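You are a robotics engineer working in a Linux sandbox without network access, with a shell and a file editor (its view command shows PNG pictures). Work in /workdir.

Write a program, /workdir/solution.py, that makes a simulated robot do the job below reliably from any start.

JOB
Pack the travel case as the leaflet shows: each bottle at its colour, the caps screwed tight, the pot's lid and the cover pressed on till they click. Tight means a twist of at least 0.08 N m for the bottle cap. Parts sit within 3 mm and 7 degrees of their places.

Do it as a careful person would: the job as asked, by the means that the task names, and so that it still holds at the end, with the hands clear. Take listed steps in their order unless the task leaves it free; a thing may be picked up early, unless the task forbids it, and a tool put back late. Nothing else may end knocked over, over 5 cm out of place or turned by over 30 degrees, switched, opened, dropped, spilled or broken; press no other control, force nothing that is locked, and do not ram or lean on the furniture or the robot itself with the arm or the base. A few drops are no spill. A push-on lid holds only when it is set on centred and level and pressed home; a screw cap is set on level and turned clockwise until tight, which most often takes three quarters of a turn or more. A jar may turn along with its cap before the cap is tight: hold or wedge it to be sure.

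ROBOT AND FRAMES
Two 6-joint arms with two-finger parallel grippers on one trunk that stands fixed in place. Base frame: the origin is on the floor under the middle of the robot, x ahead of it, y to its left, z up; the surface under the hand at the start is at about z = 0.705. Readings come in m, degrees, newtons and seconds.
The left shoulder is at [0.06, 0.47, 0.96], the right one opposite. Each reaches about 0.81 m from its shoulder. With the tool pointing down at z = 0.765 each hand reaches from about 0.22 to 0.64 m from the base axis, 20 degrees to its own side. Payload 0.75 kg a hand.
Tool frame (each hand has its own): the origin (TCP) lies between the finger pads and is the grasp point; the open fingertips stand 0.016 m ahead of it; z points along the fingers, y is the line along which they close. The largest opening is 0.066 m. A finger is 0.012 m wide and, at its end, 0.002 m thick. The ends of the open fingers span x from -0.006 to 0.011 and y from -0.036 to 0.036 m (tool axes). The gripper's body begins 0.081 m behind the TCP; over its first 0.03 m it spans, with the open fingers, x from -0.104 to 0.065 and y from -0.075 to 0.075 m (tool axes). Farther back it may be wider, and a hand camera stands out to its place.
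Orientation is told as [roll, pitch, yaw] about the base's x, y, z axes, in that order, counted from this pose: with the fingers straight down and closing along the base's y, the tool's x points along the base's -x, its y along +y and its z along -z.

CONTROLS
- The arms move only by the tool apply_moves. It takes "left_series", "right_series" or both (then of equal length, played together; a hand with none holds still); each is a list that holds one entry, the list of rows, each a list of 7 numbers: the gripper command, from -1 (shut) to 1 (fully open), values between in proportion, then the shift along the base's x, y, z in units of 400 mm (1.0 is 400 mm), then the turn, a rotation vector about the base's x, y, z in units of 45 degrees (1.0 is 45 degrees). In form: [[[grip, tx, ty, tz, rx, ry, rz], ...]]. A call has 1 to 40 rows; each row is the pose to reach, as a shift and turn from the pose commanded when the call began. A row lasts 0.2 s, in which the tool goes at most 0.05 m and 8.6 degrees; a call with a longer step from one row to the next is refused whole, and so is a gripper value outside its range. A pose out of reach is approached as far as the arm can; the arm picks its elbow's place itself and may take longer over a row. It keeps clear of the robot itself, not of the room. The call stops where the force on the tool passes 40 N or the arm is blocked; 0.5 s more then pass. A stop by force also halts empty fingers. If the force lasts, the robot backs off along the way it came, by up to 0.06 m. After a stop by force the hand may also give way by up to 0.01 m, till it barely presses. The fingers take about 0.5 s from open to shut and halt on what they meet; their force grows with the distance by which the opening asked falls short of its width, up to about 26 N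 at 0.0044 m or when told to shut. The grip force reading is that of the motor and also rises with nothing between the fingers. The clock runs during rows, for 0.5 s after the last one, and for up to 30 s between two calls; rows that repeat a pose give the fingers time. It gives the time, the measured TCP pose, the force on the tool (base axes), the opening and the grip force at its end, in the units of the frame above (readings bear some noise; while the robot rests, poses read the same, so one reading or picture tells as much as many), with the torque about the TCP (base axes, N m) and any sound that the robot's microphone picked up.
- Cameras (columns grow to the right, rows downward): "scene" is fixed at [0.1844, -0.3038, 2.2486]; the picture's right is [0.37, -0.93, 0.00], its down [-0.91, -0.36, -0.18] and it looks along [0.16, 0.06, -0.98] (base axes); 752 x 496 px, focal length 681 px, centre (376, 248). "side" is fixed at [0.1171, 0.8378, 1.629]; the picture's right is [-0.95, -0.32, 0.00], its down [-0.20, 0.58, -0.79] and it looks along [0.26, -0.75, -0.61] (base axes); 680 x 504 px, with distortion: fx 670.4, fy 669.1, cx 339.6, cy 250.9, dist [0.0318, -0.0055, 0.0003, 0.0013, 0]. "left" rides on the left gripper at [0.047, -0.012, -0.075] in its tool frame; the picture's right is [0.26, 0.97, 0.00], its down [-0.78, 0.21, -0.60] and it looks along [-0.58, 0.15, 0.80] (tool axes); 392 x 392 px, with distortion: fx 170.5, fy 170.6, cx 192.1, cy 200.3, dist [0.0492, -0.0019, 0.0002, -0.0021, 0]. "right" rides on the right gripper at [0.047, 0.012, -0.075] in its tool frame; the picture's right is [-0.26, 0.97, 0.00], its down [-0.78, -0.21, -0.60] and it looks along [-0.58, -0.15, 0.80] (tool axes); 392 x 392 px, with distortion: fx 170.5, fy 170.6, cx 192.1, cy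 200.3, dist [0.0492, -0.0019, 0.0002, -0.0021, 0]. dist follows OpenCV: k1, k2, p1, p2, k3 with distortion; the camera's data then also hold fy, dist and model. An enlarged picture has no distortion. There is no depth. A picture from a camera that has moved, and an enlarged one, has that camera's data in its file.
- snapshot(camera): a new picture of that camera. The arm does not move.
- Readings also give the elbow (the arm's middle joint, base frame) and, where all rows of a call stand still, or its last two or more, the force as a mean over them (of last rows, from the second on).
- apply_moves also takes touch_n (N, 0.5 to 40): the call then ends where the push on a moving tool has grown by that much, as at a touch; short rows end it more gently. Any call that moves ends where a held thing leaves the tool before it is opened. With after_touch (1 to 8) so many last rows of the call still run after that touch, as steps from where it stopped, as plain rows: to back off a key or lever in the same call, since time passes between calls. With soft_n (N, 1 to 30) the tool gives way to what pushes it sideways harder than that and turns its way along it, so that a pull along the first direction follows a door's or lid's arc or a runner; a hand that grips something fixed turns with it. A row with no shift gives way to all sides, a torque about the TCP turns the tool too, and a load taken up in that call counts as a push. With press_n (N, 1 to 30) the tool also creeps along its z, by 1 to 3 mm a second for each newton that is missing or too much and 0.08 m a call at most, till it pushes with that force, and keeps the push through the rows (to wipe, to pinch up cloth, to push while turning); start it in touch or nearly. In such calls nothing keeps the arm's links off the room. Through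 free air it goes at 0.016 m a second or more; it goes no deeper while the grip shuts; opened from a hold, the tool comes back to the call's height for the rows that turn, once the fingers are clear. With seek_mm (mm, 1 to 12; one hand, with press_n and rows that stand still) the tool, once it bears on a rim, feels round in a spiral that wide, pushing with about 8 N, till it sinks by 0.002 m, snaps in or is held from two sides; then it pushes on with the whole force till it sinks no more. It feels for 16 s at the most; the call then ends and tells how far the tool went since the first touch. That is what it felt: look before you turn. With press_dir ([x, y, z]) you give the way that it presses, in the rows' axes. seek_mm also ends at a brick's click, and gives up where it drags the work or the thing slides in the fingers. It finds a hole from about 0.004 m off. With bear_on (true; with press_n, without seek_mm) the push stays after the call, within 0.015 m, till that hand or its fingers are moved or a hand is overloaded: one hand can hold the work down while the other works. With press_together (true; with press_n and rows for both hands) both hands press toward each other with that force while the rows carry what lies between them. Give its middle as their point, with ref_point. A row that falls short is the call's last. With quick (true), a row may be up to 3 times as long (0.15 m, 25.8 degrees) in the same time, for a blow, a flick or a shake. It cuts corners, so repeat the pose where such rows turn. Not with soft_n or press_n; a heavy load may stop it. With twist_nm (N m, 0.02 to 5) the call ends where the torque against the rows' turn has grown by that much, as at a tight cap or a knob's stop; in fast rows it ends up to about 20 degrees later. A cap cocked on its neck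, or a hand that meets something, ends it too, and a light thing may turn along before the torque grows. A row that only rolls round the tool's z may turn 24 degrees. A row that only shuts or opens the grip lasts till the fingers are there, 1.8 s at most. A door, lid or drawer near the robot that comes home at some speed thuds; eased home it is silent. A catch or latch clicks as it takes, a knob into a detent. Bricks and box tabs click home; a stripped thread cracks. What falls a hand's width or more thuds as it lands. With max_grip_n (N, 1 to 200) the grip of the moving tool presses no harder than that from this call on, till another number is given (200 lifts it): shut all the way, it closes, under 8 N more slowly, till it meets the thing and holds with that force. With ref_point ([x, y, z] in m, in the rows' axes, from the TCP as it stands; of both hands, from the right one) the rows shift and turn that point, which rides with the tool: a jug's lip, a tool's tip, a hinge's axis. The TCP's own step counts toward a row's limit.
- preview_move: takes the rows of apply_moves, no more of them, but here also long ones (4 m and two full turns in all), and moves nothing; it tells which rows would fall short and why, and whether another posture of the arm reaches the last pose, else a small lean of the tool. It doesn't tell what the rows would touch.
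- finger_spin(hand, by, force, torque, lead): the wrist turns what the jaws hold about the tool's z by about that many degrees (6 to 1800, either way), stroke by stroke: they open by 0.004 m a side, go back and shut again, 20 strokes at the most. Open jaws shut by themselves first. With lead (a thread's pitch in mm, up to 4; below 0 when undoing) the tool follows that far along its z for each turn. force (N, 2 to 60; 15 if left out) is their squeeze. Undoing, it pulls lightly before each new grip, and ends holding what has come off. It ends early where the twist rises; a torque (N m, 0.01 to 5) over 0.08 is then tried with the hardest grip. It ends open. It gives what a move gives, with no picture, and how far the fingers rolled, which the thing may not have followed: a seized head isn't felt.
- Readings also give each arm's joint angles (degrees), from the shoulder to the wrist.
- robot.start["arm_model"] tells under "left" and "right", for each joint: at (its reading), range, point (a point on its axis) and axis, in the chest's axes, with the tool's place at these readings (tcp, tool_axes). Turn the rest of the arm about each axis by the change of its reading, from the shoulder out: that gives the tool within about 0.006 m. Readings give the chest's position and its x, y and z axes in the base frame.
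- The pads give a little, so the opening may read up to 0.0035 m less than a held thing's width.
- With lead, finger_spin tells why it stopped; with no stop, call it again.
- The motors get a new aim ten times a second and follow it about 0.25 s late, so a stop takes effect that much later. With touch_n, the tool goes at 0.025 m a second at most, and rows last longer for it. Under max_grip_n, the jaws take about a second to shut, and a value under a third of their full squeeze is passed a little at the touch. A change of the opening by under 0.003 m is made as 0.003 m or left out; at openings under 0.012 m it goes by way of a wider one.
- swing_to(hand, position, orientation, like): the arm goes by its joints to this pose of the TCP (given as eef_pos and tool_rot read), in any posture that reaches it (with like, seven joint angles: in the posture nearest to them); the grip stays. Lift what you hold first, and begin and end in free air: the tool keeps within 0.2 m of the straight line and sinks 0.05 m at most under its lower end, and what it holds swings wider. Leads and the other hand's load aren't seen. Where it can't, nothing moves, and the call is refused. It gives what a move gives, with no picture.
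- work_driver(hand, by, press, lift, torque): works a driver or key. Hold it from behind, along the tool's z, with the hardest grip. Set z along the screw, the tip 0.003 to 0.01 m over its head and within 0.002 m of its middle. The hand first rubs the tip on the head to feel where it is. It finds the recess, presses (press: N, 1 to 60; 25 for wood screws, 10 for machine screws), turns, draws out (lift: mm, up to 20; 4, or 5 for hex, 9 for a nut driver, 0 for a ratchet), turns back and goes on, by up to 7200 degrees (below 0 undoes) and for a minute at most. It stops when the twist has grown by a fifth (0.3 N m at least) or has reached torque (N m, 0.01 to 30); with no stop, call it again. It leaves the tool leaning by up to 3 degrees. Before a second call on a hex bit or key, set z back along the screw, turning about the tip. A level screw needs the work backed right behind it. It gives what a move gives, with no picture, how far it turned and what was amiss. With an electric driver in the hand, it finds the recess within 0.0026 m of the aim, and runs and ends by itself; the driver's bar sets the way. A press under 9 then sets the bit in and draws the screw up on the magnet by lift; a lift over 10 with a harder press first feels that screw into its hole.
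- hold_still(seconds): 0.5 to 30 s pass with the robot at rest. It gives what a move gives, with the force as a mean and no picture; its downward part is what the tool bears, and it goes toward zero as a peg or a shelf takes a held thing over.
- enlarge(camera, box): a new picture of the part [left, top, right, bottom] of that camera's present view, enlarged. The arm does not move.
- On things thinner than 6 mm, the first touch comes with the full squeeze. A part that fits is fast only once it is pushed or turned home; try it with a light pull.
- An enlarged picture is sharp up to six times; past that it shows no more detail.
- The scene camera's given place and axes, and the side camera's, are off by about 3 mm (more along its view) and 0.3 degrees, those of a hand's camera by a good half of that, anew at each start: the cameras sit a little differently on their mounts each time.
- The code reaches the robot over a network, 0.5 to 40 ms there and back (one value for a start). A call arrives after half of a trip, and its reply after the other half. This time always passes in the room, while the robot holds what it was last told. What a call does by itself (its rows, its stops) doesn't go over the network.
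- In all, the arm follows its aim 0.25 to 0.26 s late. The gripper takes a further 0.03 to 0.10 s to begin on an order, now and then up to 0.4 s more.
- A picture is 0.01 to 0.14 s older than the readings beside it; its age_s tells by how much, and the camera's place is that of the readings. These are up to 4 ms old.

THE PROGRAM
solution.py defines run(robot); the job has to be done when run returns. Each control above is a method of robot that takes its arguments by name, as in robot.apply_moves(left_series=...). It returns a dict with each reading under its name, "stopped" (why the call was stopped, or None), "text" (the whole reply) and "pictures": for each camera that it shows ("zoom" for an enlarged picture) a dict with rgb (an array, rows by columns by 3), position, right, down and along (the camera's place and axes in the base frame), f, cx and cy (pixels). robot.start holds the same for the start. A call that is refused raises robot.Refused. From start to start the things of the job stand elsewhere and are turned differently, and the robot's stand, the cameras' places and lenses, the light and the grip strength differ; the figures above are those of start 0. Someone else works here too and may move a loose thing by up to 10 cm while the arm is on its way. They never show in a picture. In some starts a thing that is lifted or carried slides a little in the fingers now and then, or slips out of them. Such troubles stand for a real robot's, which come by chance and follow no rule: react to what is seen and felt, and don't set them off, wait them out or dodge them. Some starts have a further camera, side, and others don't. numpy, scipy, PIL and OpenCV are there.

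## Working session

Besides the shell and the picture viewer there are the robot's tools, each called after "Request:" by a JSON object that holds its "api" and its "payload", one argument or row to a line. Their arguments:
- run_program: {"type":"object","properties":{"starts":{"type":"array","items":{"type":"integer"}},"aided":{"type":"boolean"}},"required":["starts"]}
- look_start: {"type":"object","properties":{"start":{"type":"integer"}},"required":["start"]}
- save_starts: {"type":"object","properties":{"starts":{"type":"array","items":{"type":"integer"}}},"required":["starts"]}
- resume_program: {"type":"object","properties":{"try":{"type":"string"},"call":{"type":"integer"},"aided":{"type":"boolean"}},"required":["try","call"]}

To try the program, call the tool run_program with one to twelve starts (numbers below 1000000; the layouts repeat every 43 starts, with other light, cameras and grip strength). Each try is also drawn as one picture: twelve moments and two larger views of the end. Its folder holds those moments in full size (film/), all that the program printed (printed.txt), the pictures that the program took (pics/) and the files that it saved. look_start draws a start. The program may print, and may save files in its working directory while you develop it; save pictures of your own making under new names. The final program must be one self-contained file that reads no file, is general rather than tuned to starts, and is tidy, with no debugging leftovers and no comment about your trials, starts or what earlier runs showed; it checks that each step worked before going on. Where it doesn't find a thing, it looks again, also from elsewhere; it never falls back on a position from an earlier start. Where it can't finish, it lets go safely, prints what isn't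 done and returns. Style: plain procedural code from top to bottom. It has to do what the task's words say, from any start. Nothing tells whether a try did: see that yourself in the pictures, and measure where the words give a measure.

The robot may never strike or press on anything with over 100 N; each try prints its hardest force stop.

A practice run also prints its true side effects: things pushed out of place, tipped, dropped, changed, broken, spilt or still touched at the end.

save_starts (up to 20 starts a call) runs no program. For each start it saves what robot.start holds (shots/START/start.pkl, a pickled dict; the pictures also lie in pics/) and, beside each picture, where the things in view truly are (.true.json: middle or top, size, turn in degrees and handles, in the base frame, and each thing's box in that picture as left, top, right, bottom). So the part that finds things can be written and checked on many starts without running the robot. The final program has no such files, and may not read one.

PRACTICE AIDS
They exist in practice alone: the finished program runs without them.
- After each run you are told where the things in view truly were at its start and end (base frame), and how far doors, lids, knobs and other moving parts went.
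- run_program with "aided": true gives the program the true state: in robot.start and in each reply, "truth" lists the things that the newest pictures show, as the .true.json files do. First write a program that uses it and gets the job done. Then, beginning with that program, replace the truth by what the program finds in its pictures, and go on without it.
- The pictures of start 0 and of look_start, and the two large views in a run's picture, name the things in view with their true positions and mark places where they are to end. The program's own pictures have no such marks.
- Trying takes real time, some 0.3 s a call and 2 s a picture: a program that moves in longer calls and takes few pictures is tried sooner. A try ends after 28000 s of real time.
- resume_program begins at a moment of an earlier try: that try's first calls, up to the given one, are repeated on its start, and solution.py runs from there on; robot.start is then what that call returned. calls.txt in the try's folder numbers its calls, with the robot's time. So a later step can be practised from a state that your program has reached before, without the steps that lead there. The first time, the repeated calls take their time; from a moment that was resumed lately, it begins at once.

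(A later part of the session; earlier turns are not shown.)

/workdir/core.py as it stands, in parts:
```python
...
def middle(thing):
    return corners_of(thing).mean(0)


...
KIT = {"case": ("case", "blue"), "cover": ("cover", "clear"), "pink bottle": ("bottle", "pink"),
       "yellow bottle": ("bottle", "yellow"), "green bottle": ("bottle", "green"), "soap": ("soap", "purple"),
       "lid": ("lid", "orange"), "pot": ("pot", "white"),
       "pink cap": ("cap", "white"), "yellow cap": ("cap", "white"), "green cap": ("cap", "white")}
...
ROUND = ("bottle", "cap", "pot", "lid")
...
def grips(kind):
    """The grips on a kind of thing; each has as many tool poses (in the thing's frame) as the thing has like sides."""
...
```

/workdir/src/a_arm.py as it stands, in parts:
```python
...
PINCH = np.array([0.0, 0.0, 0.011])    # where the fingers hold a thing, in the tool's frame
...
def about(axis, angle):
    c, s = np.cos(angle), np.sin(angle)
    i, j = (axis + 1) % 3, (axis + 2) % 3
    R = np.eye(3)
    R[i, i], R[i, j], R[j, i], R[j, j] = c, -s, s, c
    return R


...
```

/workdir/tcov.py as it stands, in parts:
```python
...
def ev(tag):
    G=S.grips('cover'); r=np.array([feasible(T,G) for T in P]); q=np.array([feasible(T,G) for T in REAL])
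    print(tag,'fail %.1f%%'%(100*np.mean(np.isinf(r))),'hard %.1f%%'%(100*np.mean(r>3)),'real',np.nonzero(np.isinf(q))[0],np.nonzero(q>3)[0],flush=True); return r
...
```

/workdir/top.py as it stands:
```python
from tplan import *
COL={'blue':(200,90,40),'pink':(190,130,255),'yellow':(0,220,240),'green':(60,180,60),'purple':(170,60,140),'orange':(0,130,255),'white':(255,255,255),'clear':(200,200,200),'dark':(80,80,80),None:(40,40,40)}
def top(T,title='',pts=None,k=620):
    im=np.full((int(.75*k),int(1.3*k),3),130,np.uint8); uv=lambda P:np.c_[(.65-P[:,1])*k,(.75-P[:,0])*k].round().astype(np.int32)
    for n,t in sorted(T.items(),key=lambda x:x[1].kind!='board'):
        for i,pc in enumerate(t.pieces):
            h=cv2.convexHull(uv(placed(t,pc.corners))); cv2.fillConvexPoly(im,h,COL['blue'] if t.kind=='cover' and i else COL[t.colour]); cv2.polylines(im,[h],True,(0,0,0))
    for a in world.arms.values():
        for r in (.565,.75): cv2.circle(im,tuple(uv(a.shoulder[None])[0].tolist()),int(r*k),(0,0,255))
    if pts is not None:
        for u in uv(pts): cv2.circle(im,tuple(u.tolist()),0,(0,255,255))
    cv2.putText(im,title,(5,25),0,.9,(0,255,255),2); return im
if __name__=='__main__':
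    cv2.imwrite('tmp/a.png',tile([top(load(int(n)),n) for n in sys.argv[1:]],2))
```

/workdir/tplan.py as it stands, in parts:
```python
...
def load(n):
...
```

```bash
cd /workdir; cat src/h_plan.py
```

```text
# ---------------------------------------------------------------- planning
# A thing goes to its goal in one move, or by way of rests on the board where it changes hands or grip.

def both_ways(*angles):
    return sorted({sign * angle for angle in angles for sign in (1, -1)})


# Point on the thing, turn of the jaws from the thing's y, width there, and the tool's leans from the thing's top.
ANY_LEAN = both_ways(0, 15, 22, 30, 37, 45, 52, 60, 75, 90, 105, 120, 135)
GRIPS = {
    "bottle": [((0, 0, 0.047), 0, 0.032, ANY_LEAN)],
    "cap": [((0, 0, 0.0125), 0, 0.025, [0]), ((0, 0, 0.010), 0, 0.025, [lean for lean in ANY_LEAN if lean])],
    "pot": [((0, 0, 0.022), 0, 0.038, ANY_LEAN)],
    "lid": [((0, 0, 0.0085), 0, 0.038, ANY_LEAN)],
    "soap": [((0, 0, 0.043), 0, 0.036, ANY_LEAN), ((0, 0, 0.043), 90, 0.022, ANY_LEAN)],
    "case": [((x, 0, 0.026), 0, 0.0485, both_ways(0, 15, 30, 40)) for x in (0, -0.03, 0.03)],
    # The cover: by the handle's sides, by the handle's ends, or by the rim of an end wall.
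    "cover": [((0, 0, 0.0905), 0, 0.014, both_ways(0, 15, 30, 40)),
              ((0, 0, 0.0912), 90, 0.05, both_ways(30, 37, 45, 52, 60, 65, 70, 75, 80))]
    + [((x, y, 0.007), 90 * side, 0.002, [lean * side - 2.5]) for x in (-0.103, 0.103) for side in (1, -1)
       for y, lean in ((-0.013, 125), (-0.012, 130), (-0.007, 135), (-0.002, 140), (0, 145), (0.005, 150))],
}
LIFT, BACK_OFF, SCREW_REACH = 0.025, 0.05, 0.565
HAND_CORNERS = np.vstack([part.corners for part in PALM])


def grips(kind):
    """The grips on a kind of thing; each has as many tool poses (in the thing's frame) as the thing has like sides."""
    copies = np.array([about(2, angle) for angle in np.radians(np.arange(0, 360, 15 if kind in ROUND else 180))])
    found = []
    for point, yaw, width, leans in GRIPS[kind]:
        for lean in leans:
            R = about(2, np.radians(yaw)) @ about(1, np.radians(lean)) @ DOWN
            p = point - R @ (PINCH + [0 if kind == "cap" else 0.002, 0, 0])
            packs = lean == 0 if kind == "cap" else abs(lean) <= 45 and (yaw == 0 or kind != "cover")
            cost = (lean if lean > 0 else -2 * lean) / 40 if packs else np.inf
            extra = {"case": 20 * abs(point[0]), "cover": 3 if width < 0.005 else 3 * ramp(abs(lean), 60, 90)}.get(kind, 0)
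            for R, p in [(R, p)] + [(R * [-1, -1, 1], p + 0.004 * R[:, 0])] * (kind == "case"):
                sides = copies[:1] if kind == "case" else copies
                found.append(Record(p=sides @ p, R=sides @ R, width=width, packing=cost,
                                    cost=2 + extra))
    return found


def strain(arm, p, R, lift):
    """How ill it suits the arm to come to these tool poses and to lift them; inf where it can't."""
    q = np.degrees(solve(arm, p, R))
    cost = (3 * ramp(q[..., 2], 55, 28) ** 2 + ramp(q[..., 4], 35, 12) + ramp(abs(q[..., 3]), 60, 170)
            + 2 * ramp(abs(q[..., 5]), 140, 170) + ramp(-R[..., 2, 2], 1, 0.5))
    for shift in (lift * UP, -BACK_OFF * R[..., 2]):
        other = np.degrees(solve(arm, p + shift, R))
        cost += ramp(other[..., 2], 40, 26) + 5 * ramp(abs(other - q).max(-1), 30, 90)
    cost[p[..., 2] + (R[..., 2, :] @ HAND_CORNERS.T).min(-1) < BOARD_Z + 0.006] = np.inf
    spare = np.minimum(q - np.degrees(LOW), np.degrees(HIGH) - q).min(-1)
    return np.where((spare > 2.5) & (cost < 9), cost + 3 * ramp(spare, 7, 2.5), np.inf)


def jaw_room(arm, p, R, lift, opening, others):
    """The room round the hand at a grip, backed off from it and lifted."""
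    poses = [joints(arm, p + shift, R) for shift in (0, -BACK_OFF * R[:, 2], -BACK_OFF / 2 * R[:, 2], lift * UP)]
    if any(q is None for q in poses):
        return -1
    return min(clearance(hand_points(arm, q, opening), others) for q in poses)


def free_rests(thing, turns, gap, room):
    """The poses in which the thing can lie on the board with this much room round it."""
    board, others = world.things["board"], [t for t in others_than(thing) if t.kind != "board"]
    places, rests = placed(board, grid([0.26, 0.16], gap)), []
    for R in turns:
        first = grounded(moved(thing, board.p - R @ middle(moved(thing, np.zeros(3), LEVEL)), R))
        corners = corners_of(first)
        edges = np.linspace(corners[:, None], corners[None], int(np.ptp(corners, axis=0).max() / 0.012) + 2)
        edges = np.unique((edges.reshape(-1, 3) / 0.008).round(), axis=0) * 0.008
        shifts = places - board.p
        shifts = shifts[over_board(corners + shifts[:, None], 0.004).all(1)]
        for other in others:
            near = distance(other, middle(first) + shifts) < norm(np.ptp(corners, axis=0)) / 2 + room
            near[near] = distance(other, edges + shifts[near][:, None]).min(1) < room
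            shifts = shifts[~near]
        rests += [moved(first, first.p + shift, R) for shift in shifts]
    return rests


def relays(thing):
    turns = [LEVEL]
    if thing.kind not in ROUND or thing.R[2, 2] < -0.5:
        rests = RESTS[thing.kind] if thing.kind not in ROUND else [ON_FACE]
        turns += [about(2, yaw) @ rest for rest in rests for yaw in np.radians(np.arange(0, 360, 20))]
    return free_rests(thing, turns, 0.03 if len(turns) == 1 or thing.kind == "cover" else 0.06, 0.02)


def plan(thing, goals, costs, packing):
    """The first move of the best way to one of the goals, or None."""
    poses = [thing, *goals, *(relays(thing) if packing else [])]
    ends, others = 1 + np.arange(len(goals)), others_than(thing)
    ways = [(arm, grip) for arm in world.arms.values() for grip in grips(thing.kind)]
    lifts = np.full(len(poses), LIFT)
    if packing:
        lifts[ends] = HOVER[thing.kind] - SEAT[thing.kind]
    places, axes = np.array([pose.p for pose in poses])[:, None], np.array([pose.R for pose in poses])[:, None]
    table = np.zeros((len(poses), len(ways), len(ways[0][1].p)))
    for k, (arm, grip) in enumerate(ways):
        p, R = places + (axes @ grip.p[..., None])[..., 0], axes @ grip.R
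        table[:, k] = strain(arm, p, R, lifts[:, None, None]) + grip.cost
        if packing:
            table[ends, k] += grip.packing
        if packing and thing.kind == "cap":
            roll = np.nan_to_num(np.degrees(solve(arm, p[ends], R[ends]))[..., 5])
            table[ends, k] += np.where(roll < -45, ramp(roll, -150, -45), np.inf)
    table[ends] += np.reshape(costs, (-1, 1, 1))
    table[0] += np.random.default_rng(world.setbacks).random(table.shape[1:]) * min(2 * world.setbacks, 4)
    checked, best = np.zeros(table.shape, bool), table.min(2)

    def check(i, k, copy):
        arm, grip = ways[k]
        p, R = placed(poses[i], grip.p[copy]), poses[i].R @ grip.R[copy]
        room = jaw_room(arm, p, R, lifts[i], grip.width + 0.008, others + contents(poses[i]))
        table[i, k, copy] += 3 * ramp(room, 0.012, 0.001) if room > 0.001 else np.inf
        checked[i, k, copy], best[i, k] = True, table[i, k].min()

    for _ in range(3000):
        reached, steps = np.r_[0, np.full(len(poses) - 1, np.inf)], []
        for _ in range(4 if packing else 1):
            holding = reached[:, None] + best
            holding[ends] = np.inf
            resting = holding.min(0) + best
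            reached = resting.min(1)
            steps.append((reached, resting.argmin(1), holding.argmin(0)))
        totals = np.array([step[0][ends] for step in steps])
        if packing and thing.kind == "cap" and askew(thing):
            totals[0] = np.inf
        if not np.isfinite(totals.min()):
            return None
        count, i = np.unravel_index(totals.argmin(), totals.shape)
        i, route = ends[i], []
        for _, way, source in steps[count::-1]:
            route, i = [(source[way[i]], way[i]), (i, way[i])] + route, source[way[i]]
        route = [(i, k, table[i, k].argmin()) for i, k in route]
        unchecked = [entry for entry in route if not checked[entry]]
        if not unchecked:
            (_, k, take), (i, _, put) = route[:2]
            arm, grip = ways[k]
            log('PLAN', thing.kind, '%.1f' % totals.min(), [(ways[k][0].name[0], int(k) % (len(ways) // 2), *(middle(poses[i])[:2] * 100).round().astype(int).tolist()) for i, k, _ in route[1::2]], checked.sum())  #D
            return Record(arm=arm, width=grip.width, take=(grip.p[take], grip.R[take]), goal=poses[i],
                          put=poses[i].R @ grip.R[put], last=i in ends)
        for entry in unchecked:
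            check(*entry)
    return None


def neck_reach(case):
    """How far the worst placed bottle's neck is from the nearer shoulder."""
    necks = placed(case, np.outer([PLACES[colour] for colour in ("pink", "yellow", "green")], [1, 0, 0]))
    return np.min([norm((necks - arm.shoulder)[:, :2]) for arm in world.arms.values()], axis=0).max()


def plan_shift(thing, cost_of):
    """The move of a thing to the free place on the board that costs least."""
    turns = [about(2, np.radians(yaw)) @ thing.R for yaw in both_ways(0, 12, 24, 45, 70, 90)]
    if thing.kind in ROUND and thing.R[2, 2] > 0.7:
        turns = [LEVEL]
    goals = free_rests(thing, turns, 0.008, 0.016)
    costs = np.array([cost_of(goal) + 3 * norm(turn_between(thing.R, goal.R)) for goal in goals])
    order = [i for i in costs.argsort()[:400] if np.isfinite(costs[i])]
    return plan(thing, [goals[i] for i in order], costs[order], False) if order else None


def plan_case():
    """The least move of the case that brings the bottles' necks under an upright hand."""
    def cost_of(goal):
        reach = neck_reach(goal)
        return 60 * norm(goal.p - case.p) + 1.5 * ramp(reach, SCREW_REACH - 0.025, SCREW_REACH) if reach < SCREW_REACH else np.inf

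    case = world.things["case"]
    return plan_shift(case, cost_of)


def plan_clearing(name):
    """Finds a thing that keeps the hand from this one, and a move that gets it out of the way."""
    thing, goal, everything = world.things[name], seat(name), world.things
    loose = [other for other in KIT if other != name and other in everything and not everything[other].packed]
    for other in sorted(loose, key=lambda other: distance(everything[other], middle(thing)))[:3]:
        world.things = {key: t for key, t in everything.items() if key != other and not (other == "case" and t.packed)}
        move = plan(thing, [goal], [0], True)
        world.things = everything
        if not move:
            continue
        q = joints(move.arm, placed(thing, move.take[0]), thing.R @ move.take[1])
        hand = hand_points(move.arm, q, FULL_OPEN)
        shadow = hand[hand[:, 2] < BOARD_Z + 0.15][::4] * [1, 1, 0] + (BOARD_Z + 0.005) * UP

        def cost_of(rest):
            room = distance(rest, shadow).min()
            if room < 0.02 or other == "case" and name != "cover" and neck_reach(rest) > SCREW_REACH:
                return np.inf
            return 20 * norm(rest.p - everything[other].p) + 5 * ramp(room, 0.07, 0.02)

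        move = plan_shift(everything[other], cost_of)
        if move:
            return other, move
    return name, None
```

```bash
cd /workdir; cat src/i_handle.py
```

```text
# ---------------------------------------------------------------- handling

# Sideways offsets, in m, at which a thing is offered to its place in turn.
OFFERS = [np.zeros((1, 3)), [np.zeros(3), *ring(0.0012, 0, 4)], ring(0.0022, 0, 8), ring(0.0034, 0, 8)]
THREAD = 0.006    # how far a cap goes down as it is screwed on
TIGHT = 0.11      # N m: the twist to be felt at a tight cap


def blockers(arm, thing):
    return others_than(thing, arm.held) + ([held_pose(arm)] if arm.held else [])


def look_at(arm, name, doubt):
    """Fits a mapped thing to what the hand's camera shows. Gives it and the share of its outline that fits."""
    thing = world.things[name]
    view = close_up(arm.name, corners_of(thing, 0.006 + 1.5 * doubt))
    if view is None:
        return thing, 0
    found, share = fit_resting(view, thing, doubt, blockers(arm, thing))
    log('look', name, (middle(found) - middle(thing)) * 1e3, np.degrees(turn_between(thing.R, found.R)), '%.2f' % share); dump(name, view, [found], blockers(arm, thing))  #D
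    return found, share


def confirm(arm, name):
    """Makes sure with the hand's camera that a thing lies as it is mapped, and refines that."""
    mapped = world.things[name]
    found, share = look_at(arm, name, 0.005)
    if share < (0.6 if name in ("case", "cover") else 0.75):
        view = close_up(arm.name, corners_of(mapped, 0.06))
        other = view and search(arm.name, view, mapped, blockers(arm, mapped), (middle(mapped), 0.035))
        if other and other.share > share + 0.05:
            found, share = other, other.share
        log('searched', name, other and (other.share, (middle(other) - middle(mapped)) * 1e3))  #D
    if share < 0.45:
        world.refuted.append(world.things.pop(name))
        raise Trouble(f"the {name} is not where it was")
    enter(name, found)
    turned = norm(found.R[:, 2] - mapped.R[:, 2] if found.kind in ROUND else turn_between(mapped.R, found.R))
    if norm(middle(found) - middle(mapped)) > 0.012 or turned > 0.2:
        raise Trouble(f"the {name} lies otherwise than planned")


def check_grip(arm):
    if abs(arm.width - arm.gripped) > 0.003:
        raise Trouble(f"the {arm.held.kind} is not in the fingers as it should be")


def check_hold(arm):
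    """Sees with the hand's camera how the thing sits in the fingers: it may have slid."""
    check_grip(arm)
    thing, (p, R) = held_pose(arm), tool(arm)
    view, pinch = close_up(arm.name, corners_of(thing, 0.008)), p + R @ PINCH
    others = [world.things["case"]] if thing.kind != "case" and "case" in world.things else []
    seen, share = refit(view, thing, spread_of([0.001, 0.0002, 0.001], [2, 1.5, 1], R), 0.003, others, pinch)
    log('held', thing.kind, (seen.p + seen.R @ thing.R.T @ (pinch - thing.p) - pinch) @ R * 1e3, np.degrees(turn_between(thing.R, seen.R) @ R), '%.2f' % share)  #D
    if share < 0.75:
        loose, down = spread_of([0.004, 0.0002, 0.004], [2, 8, 1], R), R[2, 1] * R[:, 1] - UP
        trials = [shifted(thing, np.r_[slide * down, pitch * R[:, 1]], pinch)
                  for slide in (-0.005, 0, 0.005, 0.011) for pitch in (0, -0.2, 0.2)]
        other, better = max((refit(view, trial, loose, 0.004, others, pinch) for trial in trials), key=lambda fit: fit[1])
        if better > share + 0.15:
            seen, share = other, better
            log('SLID', (seen.p + seen.R @ thing.R.T @ (pinch - thing.p) - pinch) @ R * 1e3, np.degrees(turn_between(thing.R, seen.R) @ R), '%.2f' % share)  #D
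    dump('held', view, [seen], others)  #D
    if share > 0.5:
        arm.hold = (seen.p - p) @ R, R.T @ seen.R


def shut_on(arm, thing, move):
    """Shuts the fingers on a thing: they set it straight and in the middle between them."""
    (p, R), planned = tool(arm), move.take[1].T
    pitch = np.arctan2(*(R.T @ thing.R[:, 2])[::2]) - np.arctan2(*planned[::2, 2])
    arm.hold = (thing.p - p) @ R * [1, 0, 1] - planned @ move.take[0] * [0, 1, 0], about(1, pitch) @ planned
    set_opening(arm, 0)
    state(arm, 'shut')  #D
    arm.held, arm.gripped = thing, move.width - 0.0015
    check_grip(arm)


def take(name, move):
    """Grips a thing as planned and lifts it."""
    arm = move.arm

    def grip_pose():
        return placed(world.things[name], move.take[0]), world.things[name].R @ move.take[1]

    p, R = grip_pose()
    openings = [min(move.width + extra, FULL_OPEN) for extra in (0.018, 0.013, 0.008)]
    others = others_than(world.things[name])
    set_opening(arm, next((w for w in openings if jaw_room(arm, p, R, LIFT, w, others) > 0.003), openings[-1]))
    travel(arm, joints(arm, p - BACK_OFF * R[:, 2], R))
    confirm(arm, name)
    p, R = grip_pose()
    glide(arm, p - 0.022 * R[:, 2], R)
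    settle(arm, 0.001, 0.002, tries=3)
    glide(arm, p, R, 0.008)
    if norm(miss(arm)[:3]) > 0.007:
        raise Trouble(f"the fingers met something on their way to the {name}")
    settle(arm, tries=6)
    state(arm, 'at')  #D
    shut_on(arm, world.things[name], move)
    rise(arm, LIFT)
    state(arm, 'lifted')  #D
    check_hold(arm)


def aim(arm, goal, R, height=0.0):
    """The tool pose, turned about as R, that holds the thing at this height over its goal."""
    axes = R @ arm.hold[1]
    if goal.kind in ROUND:
        R = turn(np.cross(axes[:, 2], goal.R[:, 2])) @ R
    else:
        side = np.sign(axes[:, 0] @ goal.R[:, 0])
        R = goal.R * [side, side, 1] @ arm.hold[1].T
    return goal.p + height * UP - R @ arm.hold[0], R


def carry(arm, p, R):
    travel(arm, joints(arm, p, R))
    check_hold(arm)


def lower(arm, p, R, step, tries=2):
    """Lowers the tool to a pose in steps, keeping it in line, till it bears on something. Gives the height left."""
    height = tool(arm, arm.goal)[0][2] - p[2]
    for height in np.linspace(height, 0, max(int(height / step), 0) + 2)[1:]:
        glide(arm, p + height * UP, R, 0.004)
        state(arm, 'low%.0f' % (height * 1e3))  #D
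        if miss(arm)[2] < -0.0045:
            break
        settle(arm, height=0.01, tries=tries)
    return tool(arm)[0][2] - p[2]


def ease(arm):
    """Takes the load off a tool that bears on something."""
    p, R = tool(arm, arm.goal)
    arm.push = np.zeros(6)
    glide(arm, np.r_[p[:2], tool(arm)[0][2]], R, 0.004)


def let_go(arm):
    ease(arm)
    arm.held = None
    set_opening(arm, arm.width + 0.009)
    state(arm, 'open')  #D
    back_off(arm)


def back_off(arm):
    p, R = tool(arm, arm.goal)
    glide(arm, p - BACK_OFF * R[:, 2], R)


def set_down(name, move):
    """Sets the held thing down on the board."""
    arm = move.arm
    carry(arm, *aim(arm, move.goal, move.put, LIFT))
    glide(arm, *aim(arm, move.goal, move.put, 0.01))
    settle(arm, 0.002, 0.002, tries=3)
    left = lower(arm, *aim(arm, move.goal, move.put, -0.008), 0.005, 0)
    check_grip(arm)
    if left > 0.02:
        raise Trouble(f"something is under the {name}")
    enter(name, grounded(moved(move.goal, held_pose(arm).p, move.goal.R)))
    let_go(arm)


def sight_seat(name, move):
    """Carries the thing to where the hand's camera sees past it, and finds its place exactly."""
    arm, kind = move.arm, KIT[name][0]
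    p, R = aim(arm, seat(name), move.put, HOVER[kind] - SEAT[kind])
    if kind == "cover":
        sides = [p + 0.095 * side * R[:, 1] for side in (arm.side, -arm.side)]
        p = min(sides, key=lambda p: strain(arm, p[None], R[None], 0)[0] + 9 * (room_at(arm, solve(arm, p, R)) < 0.02))
    carry(arm, p, R)
    case, share = look_at(arm, "case", 0.005)
    if share < 0.45:
        raise Trouble("the case is not where it was")
    enter("case", case)
    goal, host = seat(name), {"cap": name.replace("cap", "bottle"), "lid": "pot"}.get(kind)
    if host:
        found, share = look_at(arm, host, 0.002)
        if share > 0.5:
            goal.p[:2] = found.p[:2]
    return goal


def insert(name, move):
    """Lowers the held thing into its place, offering it anew a little aside as long as it bears on the rim."""
    arm, kind = move.arm, KIT[name][0]
    mouth, hover = MOUTH[kind] - SEAT[kind], HOVER[kind] - SEAT[kind]
    landing = THREAD if kind == "cap" else 0
    for offsets in OFFERS:
        goal = sight_seat(name, move)
        glide(arm, *aim(arm, goal, move.put, hover))
        for offset in offsets:
            offer = moved(goal, goal.p + goal.R @ offset, goal.R)
            glide(arm, *aim(arm, offer, move.put, mouth + 0.005))
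            settle(arm, 0.0005, tilt=0.006 if kind == "cover" else 0.012)
            state(arm, 'offer')  #D
            lower(arm, *aim(arm, offer, move.put, max(mouth - 0.008, landing)), 0.003)
            if miss(arm)[2] > -0.0045:
                lower(arm, *aim(arm, offer, move.put, landing - 0.006), 0.006, 1)
            check_hold(arm)
            height = held_pose(arm).p[2] - goal.p[2]
            log('HEIGHT', name, offset * 1e3, '%.1f' % (height * 1e3), (held_pose(arm).p - goal.p)[:2] @ goal.R[:2, :2] * 1e3)  #D
            if height < (mouth + landing) / 2:
                return goal
        glide(arm, *aim(arm, offer, move.put, hover))
    raise Trouble(f"the {name} does not go into its place")


def press_home(arm):
    """Presses the held lid or cover harder and harder till it clicks."""
    for force in range(4, 33, 4):
        if "snap" not in world.heard:
            set_push(arm, -force * UP, 0.4)
            state(arm, 'push%d' % force)  #D
    if "snap" not in world.heard:
        raise Trouble(f"the {arm.held.kind} did not click")


def roll_to(arm, degrees, **options):
    """Turns the last joint alone. False if the robot stopped it."""
    return follow(arm, [np.r_[arm.goal[:5], np.radians(degrees)]], **options)


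def regrip(move):
    """Opens the fingers round the cap, turns them back and takes it anew, upright and in the middle."""
    arm = move.arm
    ease(arm)
    cap = held_pose(arm)
    arm.held = None
    set_opening(arm, 0.031)
    roll_to(arm, -150)
    R = tool(arm, arm.goal)[1]
    glide(arm, cap.p + move.take[0][2] * UP, turn(np.cross(R[:, 2], -UP)) @ R, 0.004)
    settle(arm, height=0.001, tries=6)
    state(arm, 'back')  #D
    shut_on(arm, moved(cap, cap.p, LEVEL), move)
    check_hold(arm)


def screw(name, move, goal):
    """Runs the cap down under a light push, then tightens it under one that keeps the bottle from turning."""
    arm, force = move.arm, 5
    for stroke in range(7):
        if stroke or abs(arm.hold[0][0]) > 0.002 or abs(arm.hold[1][0, 2]) > 0.05:
            regrip(move)
        ease(arm)
        rise(arm, -0.002, 0.004)
        set_push(arm, -force * UP, 0.6)
        state(arm, 'push')  #D
        tight = not roll_to(arm, 145, twist_nm=TIGHT)
        state(arm, 't%d/%.2f' % (np.degrees(arm.q[5]), np.degrees(arm.goal[5] - arm.q[5])))  #D
        check_hold(arm)
        down = held_pose(arm).p[2] - goal.p[2] < 0.0025
        log('STROKE', stroke, force, 'h%.1f' % ((held_pose(arm).p[2] - goal.p[2]) * 1e3), tight)  #D
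        if down and tight:
            return
        if down and force == 19:
            world.doubts.append(f"the {name} is screwed down, but its twist was not felt")
            return
        if stroke and (down or stroke > 2):
            force = min(max(force + 3, 13), 19)
    raise Trouble(f"the {name} does not screw down")


def pack(name, move):
    """Puts the held thing into its place and makes it fast."""
    arm, kind = move.arm, KIT[name][0]
    world.heard = ""
    goal = insert(name, move)
    save_state('inserted ' + name)  #D
    if kind == "cap":
        screw(name, move, goal)
    elif kind in ("lid", "cover"):
        press_home(arm)
    let_go(arm)
    enter(name, packed(name))
    look_at(arm, name, 0.003)


def put_back(name, arm):
    """After a setback: sets a thing that is still held down where it came from, and frees the hand."""
    if arm.held and arm.width > arm.gripped / 2:
        thing, arm.gripped = arm.held, arm.width
        ease(arm)
        if distance(world.things["case"], held_pose(arm).p) < 0.08 and name != "case":
            rise(arm, max(0, BOARD_Z + HOVER[thing.kind] - held_pose(arm).p[2]))
        set_down(name, Record(arm=arm, goal=thing, put=thing.R @ arm.hold[1].T))
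    elif arm.held:
        world.things.pop(name)
        let_go(arm)
    elif tool(arm)[0][2] < BOARD_Z + 0.11:
        ease(arm)
        back_off(arm)
```

```bash
cd /workdir; cat src/w_main.py src/x_dev.py; cat tcov.py tcov2.py mock.py
```

```text
# ---------------------------------------------------------------- the job

STEPS = [["pink bottle", "yellow bottle", "green bottle"], ["pink cap", "yellow cap", "green cap"],
         ["pot"], ["lid"], ["soap"], ["cover"]]


def wake(robot):
    world.robot, world.things = robot, {"deck": new_thing("deck", None, [0, 0, 0.835], LEVEL)}
    world.arms = {name: Record(name=name, side=side, shoulder=np.array([0.06, 0.47 * side, 0.96]),
                               signs=np.array([-side, 1, 1, -side, 1, -side]), error=np.zeros(9),
                               spread=ERROR_SPREAD, opening=FULL_OPEN, held=None)
                  for name, side in (("left", 1), ("right", -1))}
    take_reading(robot.start)
    world.scene_shift, world.refuted, world.doubts, world.setbacks = np.zeros(3), [], [], 0
    world.cameras = {name: view_from(picture) for name, picture in robot.start["pictures"].items()}
    for arm in world.arms.values():
        (p, R), view = tool(arm), world.cameras[arm.name]
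        arm.mount = (view.p - p) @ R, R.T @ view.R
        lose_track(arm)


def to_do(names):
    return [name for name in names if name not in world.things or not world.things[name].packed]


def choose_move(names):
    """The next move towards packing one of these things: the name of what to move, and how."""
    if "case" not in world.things:
        raise Trouble("the case was not found")
    if to_do(STEPS[1]) and neck_reach(world.things["case"]) > SCREW_REACH + 0.008:
        move = plan_case()
        if move:
            move.last = False
            return "case", move
    names = [name for name in names if name in world.things]
    for name in names:
        move = plan(world.things[name], [seat(name)], [0], True)
        if move:
            return name, move
    for name in names:
        other, move = plan_clearing(name)
        if move:
            move.last = False
            return other, move
    for name in names:
        world.refuted.append(world.things.pop(name))
    raise Trouble("no way was found to the next thing")


def free_hands(name):
    """Leaves both hands empty: a held thing goes back to its place or, failing that, straight down."""
    for arm in world.arms.values():
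        try:
            put_back(name, arm)
        except (Trouble, world.robot.Refused) as trouble:
            log('  put back:', trouble)  #D
            if arm.held:
                p, R = tool(arm, arm.goal)
                lower(arm, p + (TABLE_Z - 0.01 - corners_of(held_pose(arm))[:, 2].min()) * UP, R, 0.006, 0)
                world.things.pop(name, None)
                let_go(arm)


def work(names):
    """Makes moves till all these things are packed. False if that takes too many."""
    names, name, world.setbacks = list(names), None, 0
    for _ in range(8 + 4 * len(names)):
        try:
            survey()
            search_by_hand(list(KIT))
            save_state('round')  #D
            name, move = choose_move(to_do(names))
            log('MOVE', name, move.arm.name, move.last, move.width, 't%.0f' % world.reading['time_s'])  #D
            take(name, move)
            (pack if move.last else set_down)(name, move)
        except (Trouble, world.robot.Refused) as trouble:
            print("Setback:", trouble)
            log('TROUBLE', trouble)  #D
            world.setbacks += 1
            names.sort(key=lambda other: other == name)
            free_hands(name)
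        if not to_do(names):
            return True
    return False


def run(robot):
    wake(robot)
    try:
        for arm in world.arms.values():
            park(arm)
        map_table()
        search_scene(list(KIT))
        for arm in world.arms.values():
            calibrate(arm)
            log(arm.name, np.degrees(arm.error[:6]), arm.error[6:] * 1000, arm.mount[0] * 1e3)  #D
            park(arm)
        for names in STEPS:
            if not work(names):
                break
        for arm in world.arms.values():
            park(arm)
    except (Trouble, robot.Refused) as trouble:
        print("Stopped:", trouble)
    left = to_do(sum(STEPS, []))
    print("Not done: " + ", ".join(left) if left else "The case is packed.")

import pickle
np.set_printoptions(precision=1,suppress=True,linewidth=190)
LOG=open('log.txt','w')
def log(*a): print(*a,file=LOG,flush=True)
def dump(name,view,things,others=()):
    dump.n=getattr(dump,'n',0)+1; name=name.replace(' ','_')
    pickle.dump((Record(**{**vars(view),'image':view.image.astype(np.uint8)}),things,others),open('v%03d_%s.pkl'%(dump.n,name),'wb'))
    import json; json.dump(getattr(dump,'truth',None),open('t%03d.json'%dump.n,'w'),default=lambda o:np.array(o).tolist())
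    k=2 if view.image.shape[1]<400 else 1
    im=cv2.resize((255*(view.image/255)**0.6).astype(np.uint8),None,fx=k,fy=k,interpolation=cv2.INTER_CUBIC)
    for t in things:
        for corners,col in outlines(t,view.f/norm(t.p-view.p)>3200):
            P,N=contour(view,corners); ok=in_sight(view,P,[b for b in [*things,*others,*view.fingers] if b is not t and b.kind not in('board','case')])
            if t.kind in ('bottle','pot'): ok&=~hides(t,view.p,2*P-view.p,-0.0003)
            if ok.any():
                for u,o in zip(project(view,P[ok]),find_edges(view,P[ok],N[ok],col,3)): cv2.circle(im,tuple(((u+.5)*k-.5).round().astype(int)),k,(0,255,0) if abs(o)<1.2 else (255,0,0),-1)
    cv2.putText(im,'%d %s'%(dump.n,name),(5,30),0,1.1,(255,255,0),2); cv2.imwrite('d%03d_%s.jpg'%(dump.n,name),im[...,::-1]); LOG.write('   [%d]\n'%dump.n)
def state(arm,tag):
    r=world.reading; p,R=tool(arm); h=arm.name
    print(arm.side,*arm.command,*arm.q,*r[h+'_wrist_force'],*r[h+'_moment'],file=open('k.txt','a'))
    extra={k:str(v)[:90] for k,v in r.items() if k in('heard','stopped') and v}
    log(' %-9s'%tag,'t%.0f'%r['time_s'],'z%.1f'%((p[2]-BOARD_Z)*1000),miss(arm)[:3]*1000,np.degrees(miss(arm)[3:]),'Fz%.0f'%r[h+'_wrist_force'][2],'Mz%.2f'%r[h+'_moment'][2],'w%.1f'%(arm.width*1000),extra or '')
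class Counted:
    def __init__(s,robot,n=0): s.r,s.n,s.start,s.Refused=robot,n,robot.start,robot.Refused
    def __getattr__(s,k):
        f=getattr(s.r,k)
        def g(**kw):
            s.n+=1; r=f(**kw)
            if r.get('truth') and k in('enlarge','snapshot'): dump.truth=r['truth']
            return r
        return g
def save_state(tag=''):
    pickle.dump({k:v for k,v in vars(world).items() if k!='robot'},open('state_%d.pkl'%world.robot.n,'wb')); log('STATE',tag,world.robot.n)
def restore(robot,path):
    n=int(path.split('_')[-1][:-4]); vars(world).update(pickle.load(open('/workdir/runs/'+path,'rb'))); world.robot=Counted(robot,n); take_reading(robot.start)
    for t in world.things.values(): t.pieces=SHAPES[t.kind]
main=run
def run(robot):
    import traceback
    try: run2(robot)
    except Exception: log(traceback.format_exc()[-900:]); print('CRASH',traceback.format_exc()[-300:])
def run2(robot): main(Counted(robot))
def go_on():
    try:
        for names in STEPS:
            if to_do(names) and not work(names): break
        for arm in world.arms.values(): park(arm)
    except Trouble as t: print('Stopped',t)
    print(to_do(sum(STEPS,[])))
"""share of random cover poses for which some grip is feasible (case left out)"""
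from tplan import *
def poses(count):
    rng=np.random.default_rng(1); out=[]
    while len(out)<count:
        T=load(int(rng.integers(30))); b=T['board']
        for name in ORDER[:-1]+['case']: T.pop(name,None)
        R=about(2,rng.uniform(0,2*np.pi))@ON_SIDE; c=b.p+[rng.uniform(.10,.18),rng.uniform(-.19,-.02),.028]
        T['cover']=new_thing('cover','clear',c-R[:,2]*.048,R)
        if distance(T['leaflet'],placed(T['cover'],SKINS['cover'])).min()>.02 and c[0]<.63: out.append(dict(T))
    return out
def feasible(T,G):
    t=T['cover']; others=[o for o in T.values() if o is not t]; best=np.inf
    for arm in world.arms.values():
        for g in G:
            p,R=placed(t,g.p),t.R@g.R; s=S.strain(arm,p,R,LIFT)
            for c in range(2):
                if s[c]<best and S.jaw_room(arm,p[c],R[c],LIFT,g.width+.008,others)>.001: best=s[c]
    return best
P=poses(200); REAL=[]
for n in range(30):
    T=load(n)
    for name in ORDER[:-1]+['case']: T.pop(name,None)
    REAL.append(dict(T))
def ev(tag):
    G=S.grips('cover'); r=np.array([feasible(T,G) for T in P]); q=np.array([feasible(T,G) for T in REAL])
    print(tag,'fail %.1f%%'%(100*np.mean(np.isinf(r))),'hard %.1f%%'%(100*np.mean(r>3)),'real',np.nonzero(np.isinf(q))[0],np.nonzero(q>3)[0],flush=True); return r
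if __name__=='__main__':
    ev('now')
    S.GRIPS['cover']=[((0, 0, 0.0905), 90, 0.05, both_ways(*range(20,101,5)))]+[((x, -0.012, 0.007), 90 * side, 0.002, [l*side for l in range(110,156,5)]) for x in (-0.103, 0.103) for side in (1, -1)]+S.GRIPS['cover'][:1]
    ev('fine')
    import inspect
    src=inspect.getsource(S.strain)
    def variant(tag,low,high,margin,wrap=False):
        S.LOW[:],S.HIGH[:]=np.radians(low),np.radians(high); s=src.replace('+ 6','+ %d'%margin).replace('- 6','- %d'%margin)
        if wrap: s=s.replace('abs(other - q)','abs((other - q+180)%360-180)')
        exec(s,vars(S)); return ev(tag)
    variant('wide',[-170,-100,24,-174,10,-174],[170,70,170,174,122,174],3)
    variant('flip',[-170,-100,24,-190,10,-190],[170,70,170,190,122,190],3,True)
    variant('flip+sing',[-170,-100,24,-190,-5,-190],[170,70,170,190,122,190],3,True)
from tplan import *
S.GRIPS['cover']=[((0, 0, 0.0905), 0, 0.014, both_ways(0, 15, 30, 40)), ((0, 0, 0.0905), 90, 0.05, both_ways(30, 45, 60, 70, 80))]+[((x, -0.012, 0.006), 90 * side, 0.002, [120*side, 130 * side, 140 * side]) for x in (-0.103, 0.103) for side in (1, -1)]
def aside():
    case=world.things['case']; cover=world.things['cover']
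    turns = [about(2, np.radians(yaw)) @ case.R for yaw in both_ways(0, 20, 45, 70, 90)]
    goals=free_rests(case,turns,0.015,0.016)
    costs=np.array([40*(g.p[0]*.6-g.p[1])+norm(turn_between(case.R,g.R)) for g in goals]); costs-=costs.min()
    o=costs.argsort()[:300]
    return plan(case,[goals[i] for i in o],costs[o],False)
for n in map(int,[a for a in sys.argv[1:] if a!='-v']):
    T=load(n); t0=time.time()
    if neck_reach(T['case'])>SCREW_REACH+.008: T['case']=plan_case().goal
    for name in ORDER[:-1]: T[name]=packed(name)
    out=''
    for k in range(7):
        m=plan(T['cover'],[seat('cover')],[0],True)
        if m is None:
            if 'case' in out: out+=' NONE'; break
            m=aside()
            if m is None: out+=' case-none'; break
            out+=' case(%s %.2f %.2f)'%(m.arm.name[0],*m.goal.p[:2]); enter('case',m.goal); continue
        out+=' %s%.0f'%(m.arm.name[0],m.width*1e3); T['cover']=m.goal
        if m.last: break
    print(n,'%.0fs'%(time.time()-t0),out,flush=True)
"""kinematic dry run: ideal arms, no vision"""
from tplan import *
import traceback
def play(arm,commands,pace=0.04,rest=0,**o):
    arm.q=arm.goal.copy(); arm.command=commands[-1]
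    if arm.opening>0: arm.width=arm.opening
    elif not arm.held: arm.width=play.w-.0015
    if abs(arm.push).max()>0: world.heard+='snap'
    world.reading[arm.name+'_moment']=[0,0,.2]
    return not o.get("twist_nm")
S.play=play; S.regain_track=lambda arm:None; S.look_at=lambda arm,name,doubt:(world.things[name],1); S.check_hold=lambda arm:None
S.survey=lambda *a:[park(a) for a in world.arms.values()]; S.search_by_hand=lambda n:None
_take=S.take
def take(name,m): play.w=m.width; OUT.append(name[:2]+name.split()[-1][0]*(' ' in name)+':'+m.arm.name[0]+('%.0f'%(m.width*1e3) if name=='cover' else '')); _take(name,m)
_w=S.winding_way
def ww(*a):
    t=time.time(); w=_w(*a); OUT.append("RRT%.0fs"%(time.time()-t)); return w
S.winding_way=ww
S.take=take; Fake.Refused=KeyboardInterrupt
def pr(*a):
    e=sys.exc_info()[1]; OUT.append('!'+str(e)+' @'+'/'.join(f.name for f in traceback.extract_tb(e.__traceback__)[1:]))
    if sum(o[0]=='!' for o in OUT)>2: raise StopIteration
S.print=pr
if __name__=='__main__':
  for n in map(int,[a for a in sys.argv[1:] if a!='-v']):
    T=load(n); OUT=[]; t0=time.time()
    try:
        for names in STEPS:
            if not work([k for k in names if k in T]): OUT.append('FAIL'); break
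    except StopIteration: pass
    print(n,'%.0fs'%(time.time()-t0),' '.join(OUT),flush=True)
```

```bash
cd /workdir; mkdir -p bak/c8; cp src/*.py bak/c8/; cat tplan.py; cat > tcov3.py <<'E'
from tcov import *
G0=S.grips('cover')
def yawed(angles):
    G=list(G0)
    for g in G0:
        if g.width<.005:
            for a in angles:
                Y=about(1,np.radians(a)); c=g.p+g.R@PINCH
                R=np.array([Y@g.R[0],Y@g.R[1]]); G.append(Record(p=c-R@PINCH,R=R,width=g.width))
    return G
print('on side',sum(abs(T['cover'].R[2,2])<.5 for T in REAL))
for angles in ([],[-15,15],[-15,15,-30,30],[-15,15,-30,30,-45,45]):
    G=yawed(angles); S.grips=lambda k:G; r=ev(str(angles))
for T,x in zip(P,r):
    if np.isinf(x): t=T['cover']; print(middle(t).round(3),round(np.degrees(np.arctan2(t.R[1,2],t.R[0,2]))))
E
OMP_NUM_THREADS=1 timeout 550 python3 tcov3.py
```

```text
from dv import *
S.DEBUG='-v' in sys.argv
ORDER=['pink bottle','yellow bottle','green bottle','pink cap','yellow cap','green cap','pot','lid','soap','cover']
def load(n):
    st=start(n); wake(Fake(st)); T=world.things; v=world.cameras['scene']; caps=['pink cap','yellow cap','green cap']
    for t in true_things(truth(n)):
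        name=caps.pop(0) if t.kind=='cap' else t.colour+' bottle' if t.kind=='bottle' else t.kind
        T[name]=t
    if 'leaflet' not in T: T['leaflet']=new_thing('leaflet','white',T['board'].p+[0,-.51,-.006],about(2,np.radians(-108)))
    for name,t in T.items():
        if t.kind=='bottle' and t.R[2,2]<.5:
            c=middle(t); z=-t.R[:,2]*np.sign(t.R[0,2]+t.R[1,2]*1e-9)*0+t.R[:,2]; R=about(2,np.arctan2(z[1],z[0]))@ON_FACE; T[name]=moved(t,c-R[:,2]*.039,R)
    return T
if __name__=='__main__':
  for n in [int(a) for a in sys.argv[1:] if a!='-v']:
    T=load(n); t0=time.time(); out=[]
    r=neck_reach(T['case'])
    if r>SCREW_REACH+.008:
        m=plan_case()
        if m is None: out.append('CASE-NONE')
        else: out.append('case %.0f->%.0f d%.0f a%.0f'%(r*1e3,neck_reach(m.goal)*1e3,norm(m.goal.p-T['case'].p)*1e3,np.degrees(norm(turn_between(m.goal.R,T['case'].R))))); T['case']=m.goal
    for name in ORDER:
        if name not in T: out.append(name+'?'); continue
        s=''
        for k in range(6):
            m=plan(T[name],[seat(name)],[0],True)
            if m is None: s+='NONE'; break
            s+=m.arm.name[0]+('%.0f'%(m.width*1e3) if name=='cover' else ''); T[name]=m.goal
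            if m.last: break
        T[name]=seat(name); T[name].packed=True; out.append(s)
    print(n,'%.0fs'%(time.time()-t0),' '.join(out),flush=True)
on side 25
[] fail 10.5% hard 12.5% real [] [28]
[-15, 15] fail 6.0% hard 6.5% real [] []
[-15, 15, -30, 30] fail 4.0% hard 4.5% real [] []
[-15, 15, -30, 30, -45, 45] fail 4.0% hard 4.5% real [] []
[ 0.62 -0.17  0.74] 94
[ 0.61 -0.06  0.74] 140
[ 0.57 -0.14  0.74] 133
[ 0.56 -0.17  0.74] 102
[ 0.59 -0.14  0.74] 125
[ 0.61 -0.24  0.74] 91
[ 0.61 -0.22  0.74] 126
[ 0.62 -0.15  0.74] 127
```

```bash
cd /workdir; cat why.py; cat ed.py; OMP_NUM_THREADS=1 python3 - <<'E'
from tplan import *
T=load(28)
for n,t in T.items():
    if n in KIT or n=='board': print(n,middle(t).round(3),t.R[:,2].round(2))
for n in range(30):
    T=load(n)
    for k,t in T.items():
        if t.kind in ROUND+('soap',) and (t.R[2,2]<.99): print(n,k,(middle(t)).round(3),t.R[:,2].round(2))
E
```

```text
from top import *
def why(T,name):
    t=T[name]
    for arm in world.arms.values():
        for k,g in enumerate(grips(t.kind)):
            p,R=placed(t,g.p),t.R@g.R; c=strain(arm,p,R,LIFT); ok=~np.isnan(solve(arm,p,R)[:,0])
            for j in np.argsort(c)[:2 if t.kind not in ROUND else 1]:
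                if ok[j]:
                    rooms={n:jaw_room(arm,p[j],R[j],LIFT,g.width+.008,[o]) for n,o in T.items() if o is not t}; w=min(rooms,key=rooms.get)
                    print(name,arm.name,k,j,'w%.0f'%(g.width*1e3),'down%.0f'%np.degrees(np.arccos(-R[j][2,2])),'strain%.1f'%c[j],'room%.0f'%(rooms[w]*1e3),w,np.degrees(solve(arm,p[j],R[j])).round())
if __name__=='__main__':
    T=load(int(sys.argv[1])); name=sys.argv[2]
    for k in ORDER[:ORDER.index(name)]: T[k]=packed(k)
    why(T,name)
def sub(f,a,b,n=1):
    f='/workdir/src/'+f+'.py'; s=open(f).read(); assert a in s,(f,a); open(f,'w').write(s.replace(a,b) if n==0 else s.replace(a,b,n))
def swap(f,first,nxt,new):
    """replaces from `first` up to `nxt` (None: end of file)"""
    f='/workdir/src/'+f+'.py'; s=open(f).read(); a=s.index(first); b=len(s) if nxt is None else s.index(nxt,a+1); open(f,'w').write(s[:a]+new+s[b:])
case [0.41 0.03 0.73] [0. 0. 1.]
pink bottle [0.45 0.35 0.72] [ 0.07 -1.    0.  ]
yellow bottle [0.43 0.18 0.75] [0. 0. 1.]
green bottle [0.37 0.24 0.75] [0. 0. 1.]
pot [ 0.26 -0.14  0.73] [0. 0. 1.]
soap [ 0.4  -0.12  0.74] [0. 0. 1.]
pink cap [0.27 0.06 0.72] [0. 0. 1.]
yellow cap [0.33 0.17 0.72] [0. 0. 1.]
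green cap [0.24 0.22 0.72] [0. 0. 1.]
lid [ 0.31 -0.21  0.72] [0. 0. 1.]
cover [ 0.58 -0.09  0.74] [ 0.44 -0.9   0.  ]
board [0.41 0.03 0.71] [0. 0. 1.]
1 pink bottle [0.52 0.25 0.72] [0.03 1.   0.  ]
1 green bottle [0.44 0.25 0.72] [-0.05 -1.    0.  ]
7 pink bottle [0.51 0.3  0.72] [ 0.07 -1.    0.  ]
10 pink bottle [0.53 0.29 0.72] [ 0.02 -1.    0.  ]
10 green bottle [0.48 0.29 0.72] [ 0. -1.  0.]
20 green bottle [0.5  0.25 0.72] [ 0.05 -1.    0.  ]
21 green bottle [0.4  0.29 0.72] [-0.07 -1.    0.  ]
25 pink bottle [0.53 0.3  0.72] [ 0.02 -1.    0.  ]
26 pink bottle [0.42 0.15 0.72] [ 0.05 -1.    0.  ]
27 green bottle [0.44 0.28 0.72] [-0.03 -1.    0.  ]
28 pink bottle [0.45 0.35 0.72] [ 0.07 -1.    0.  ]
```

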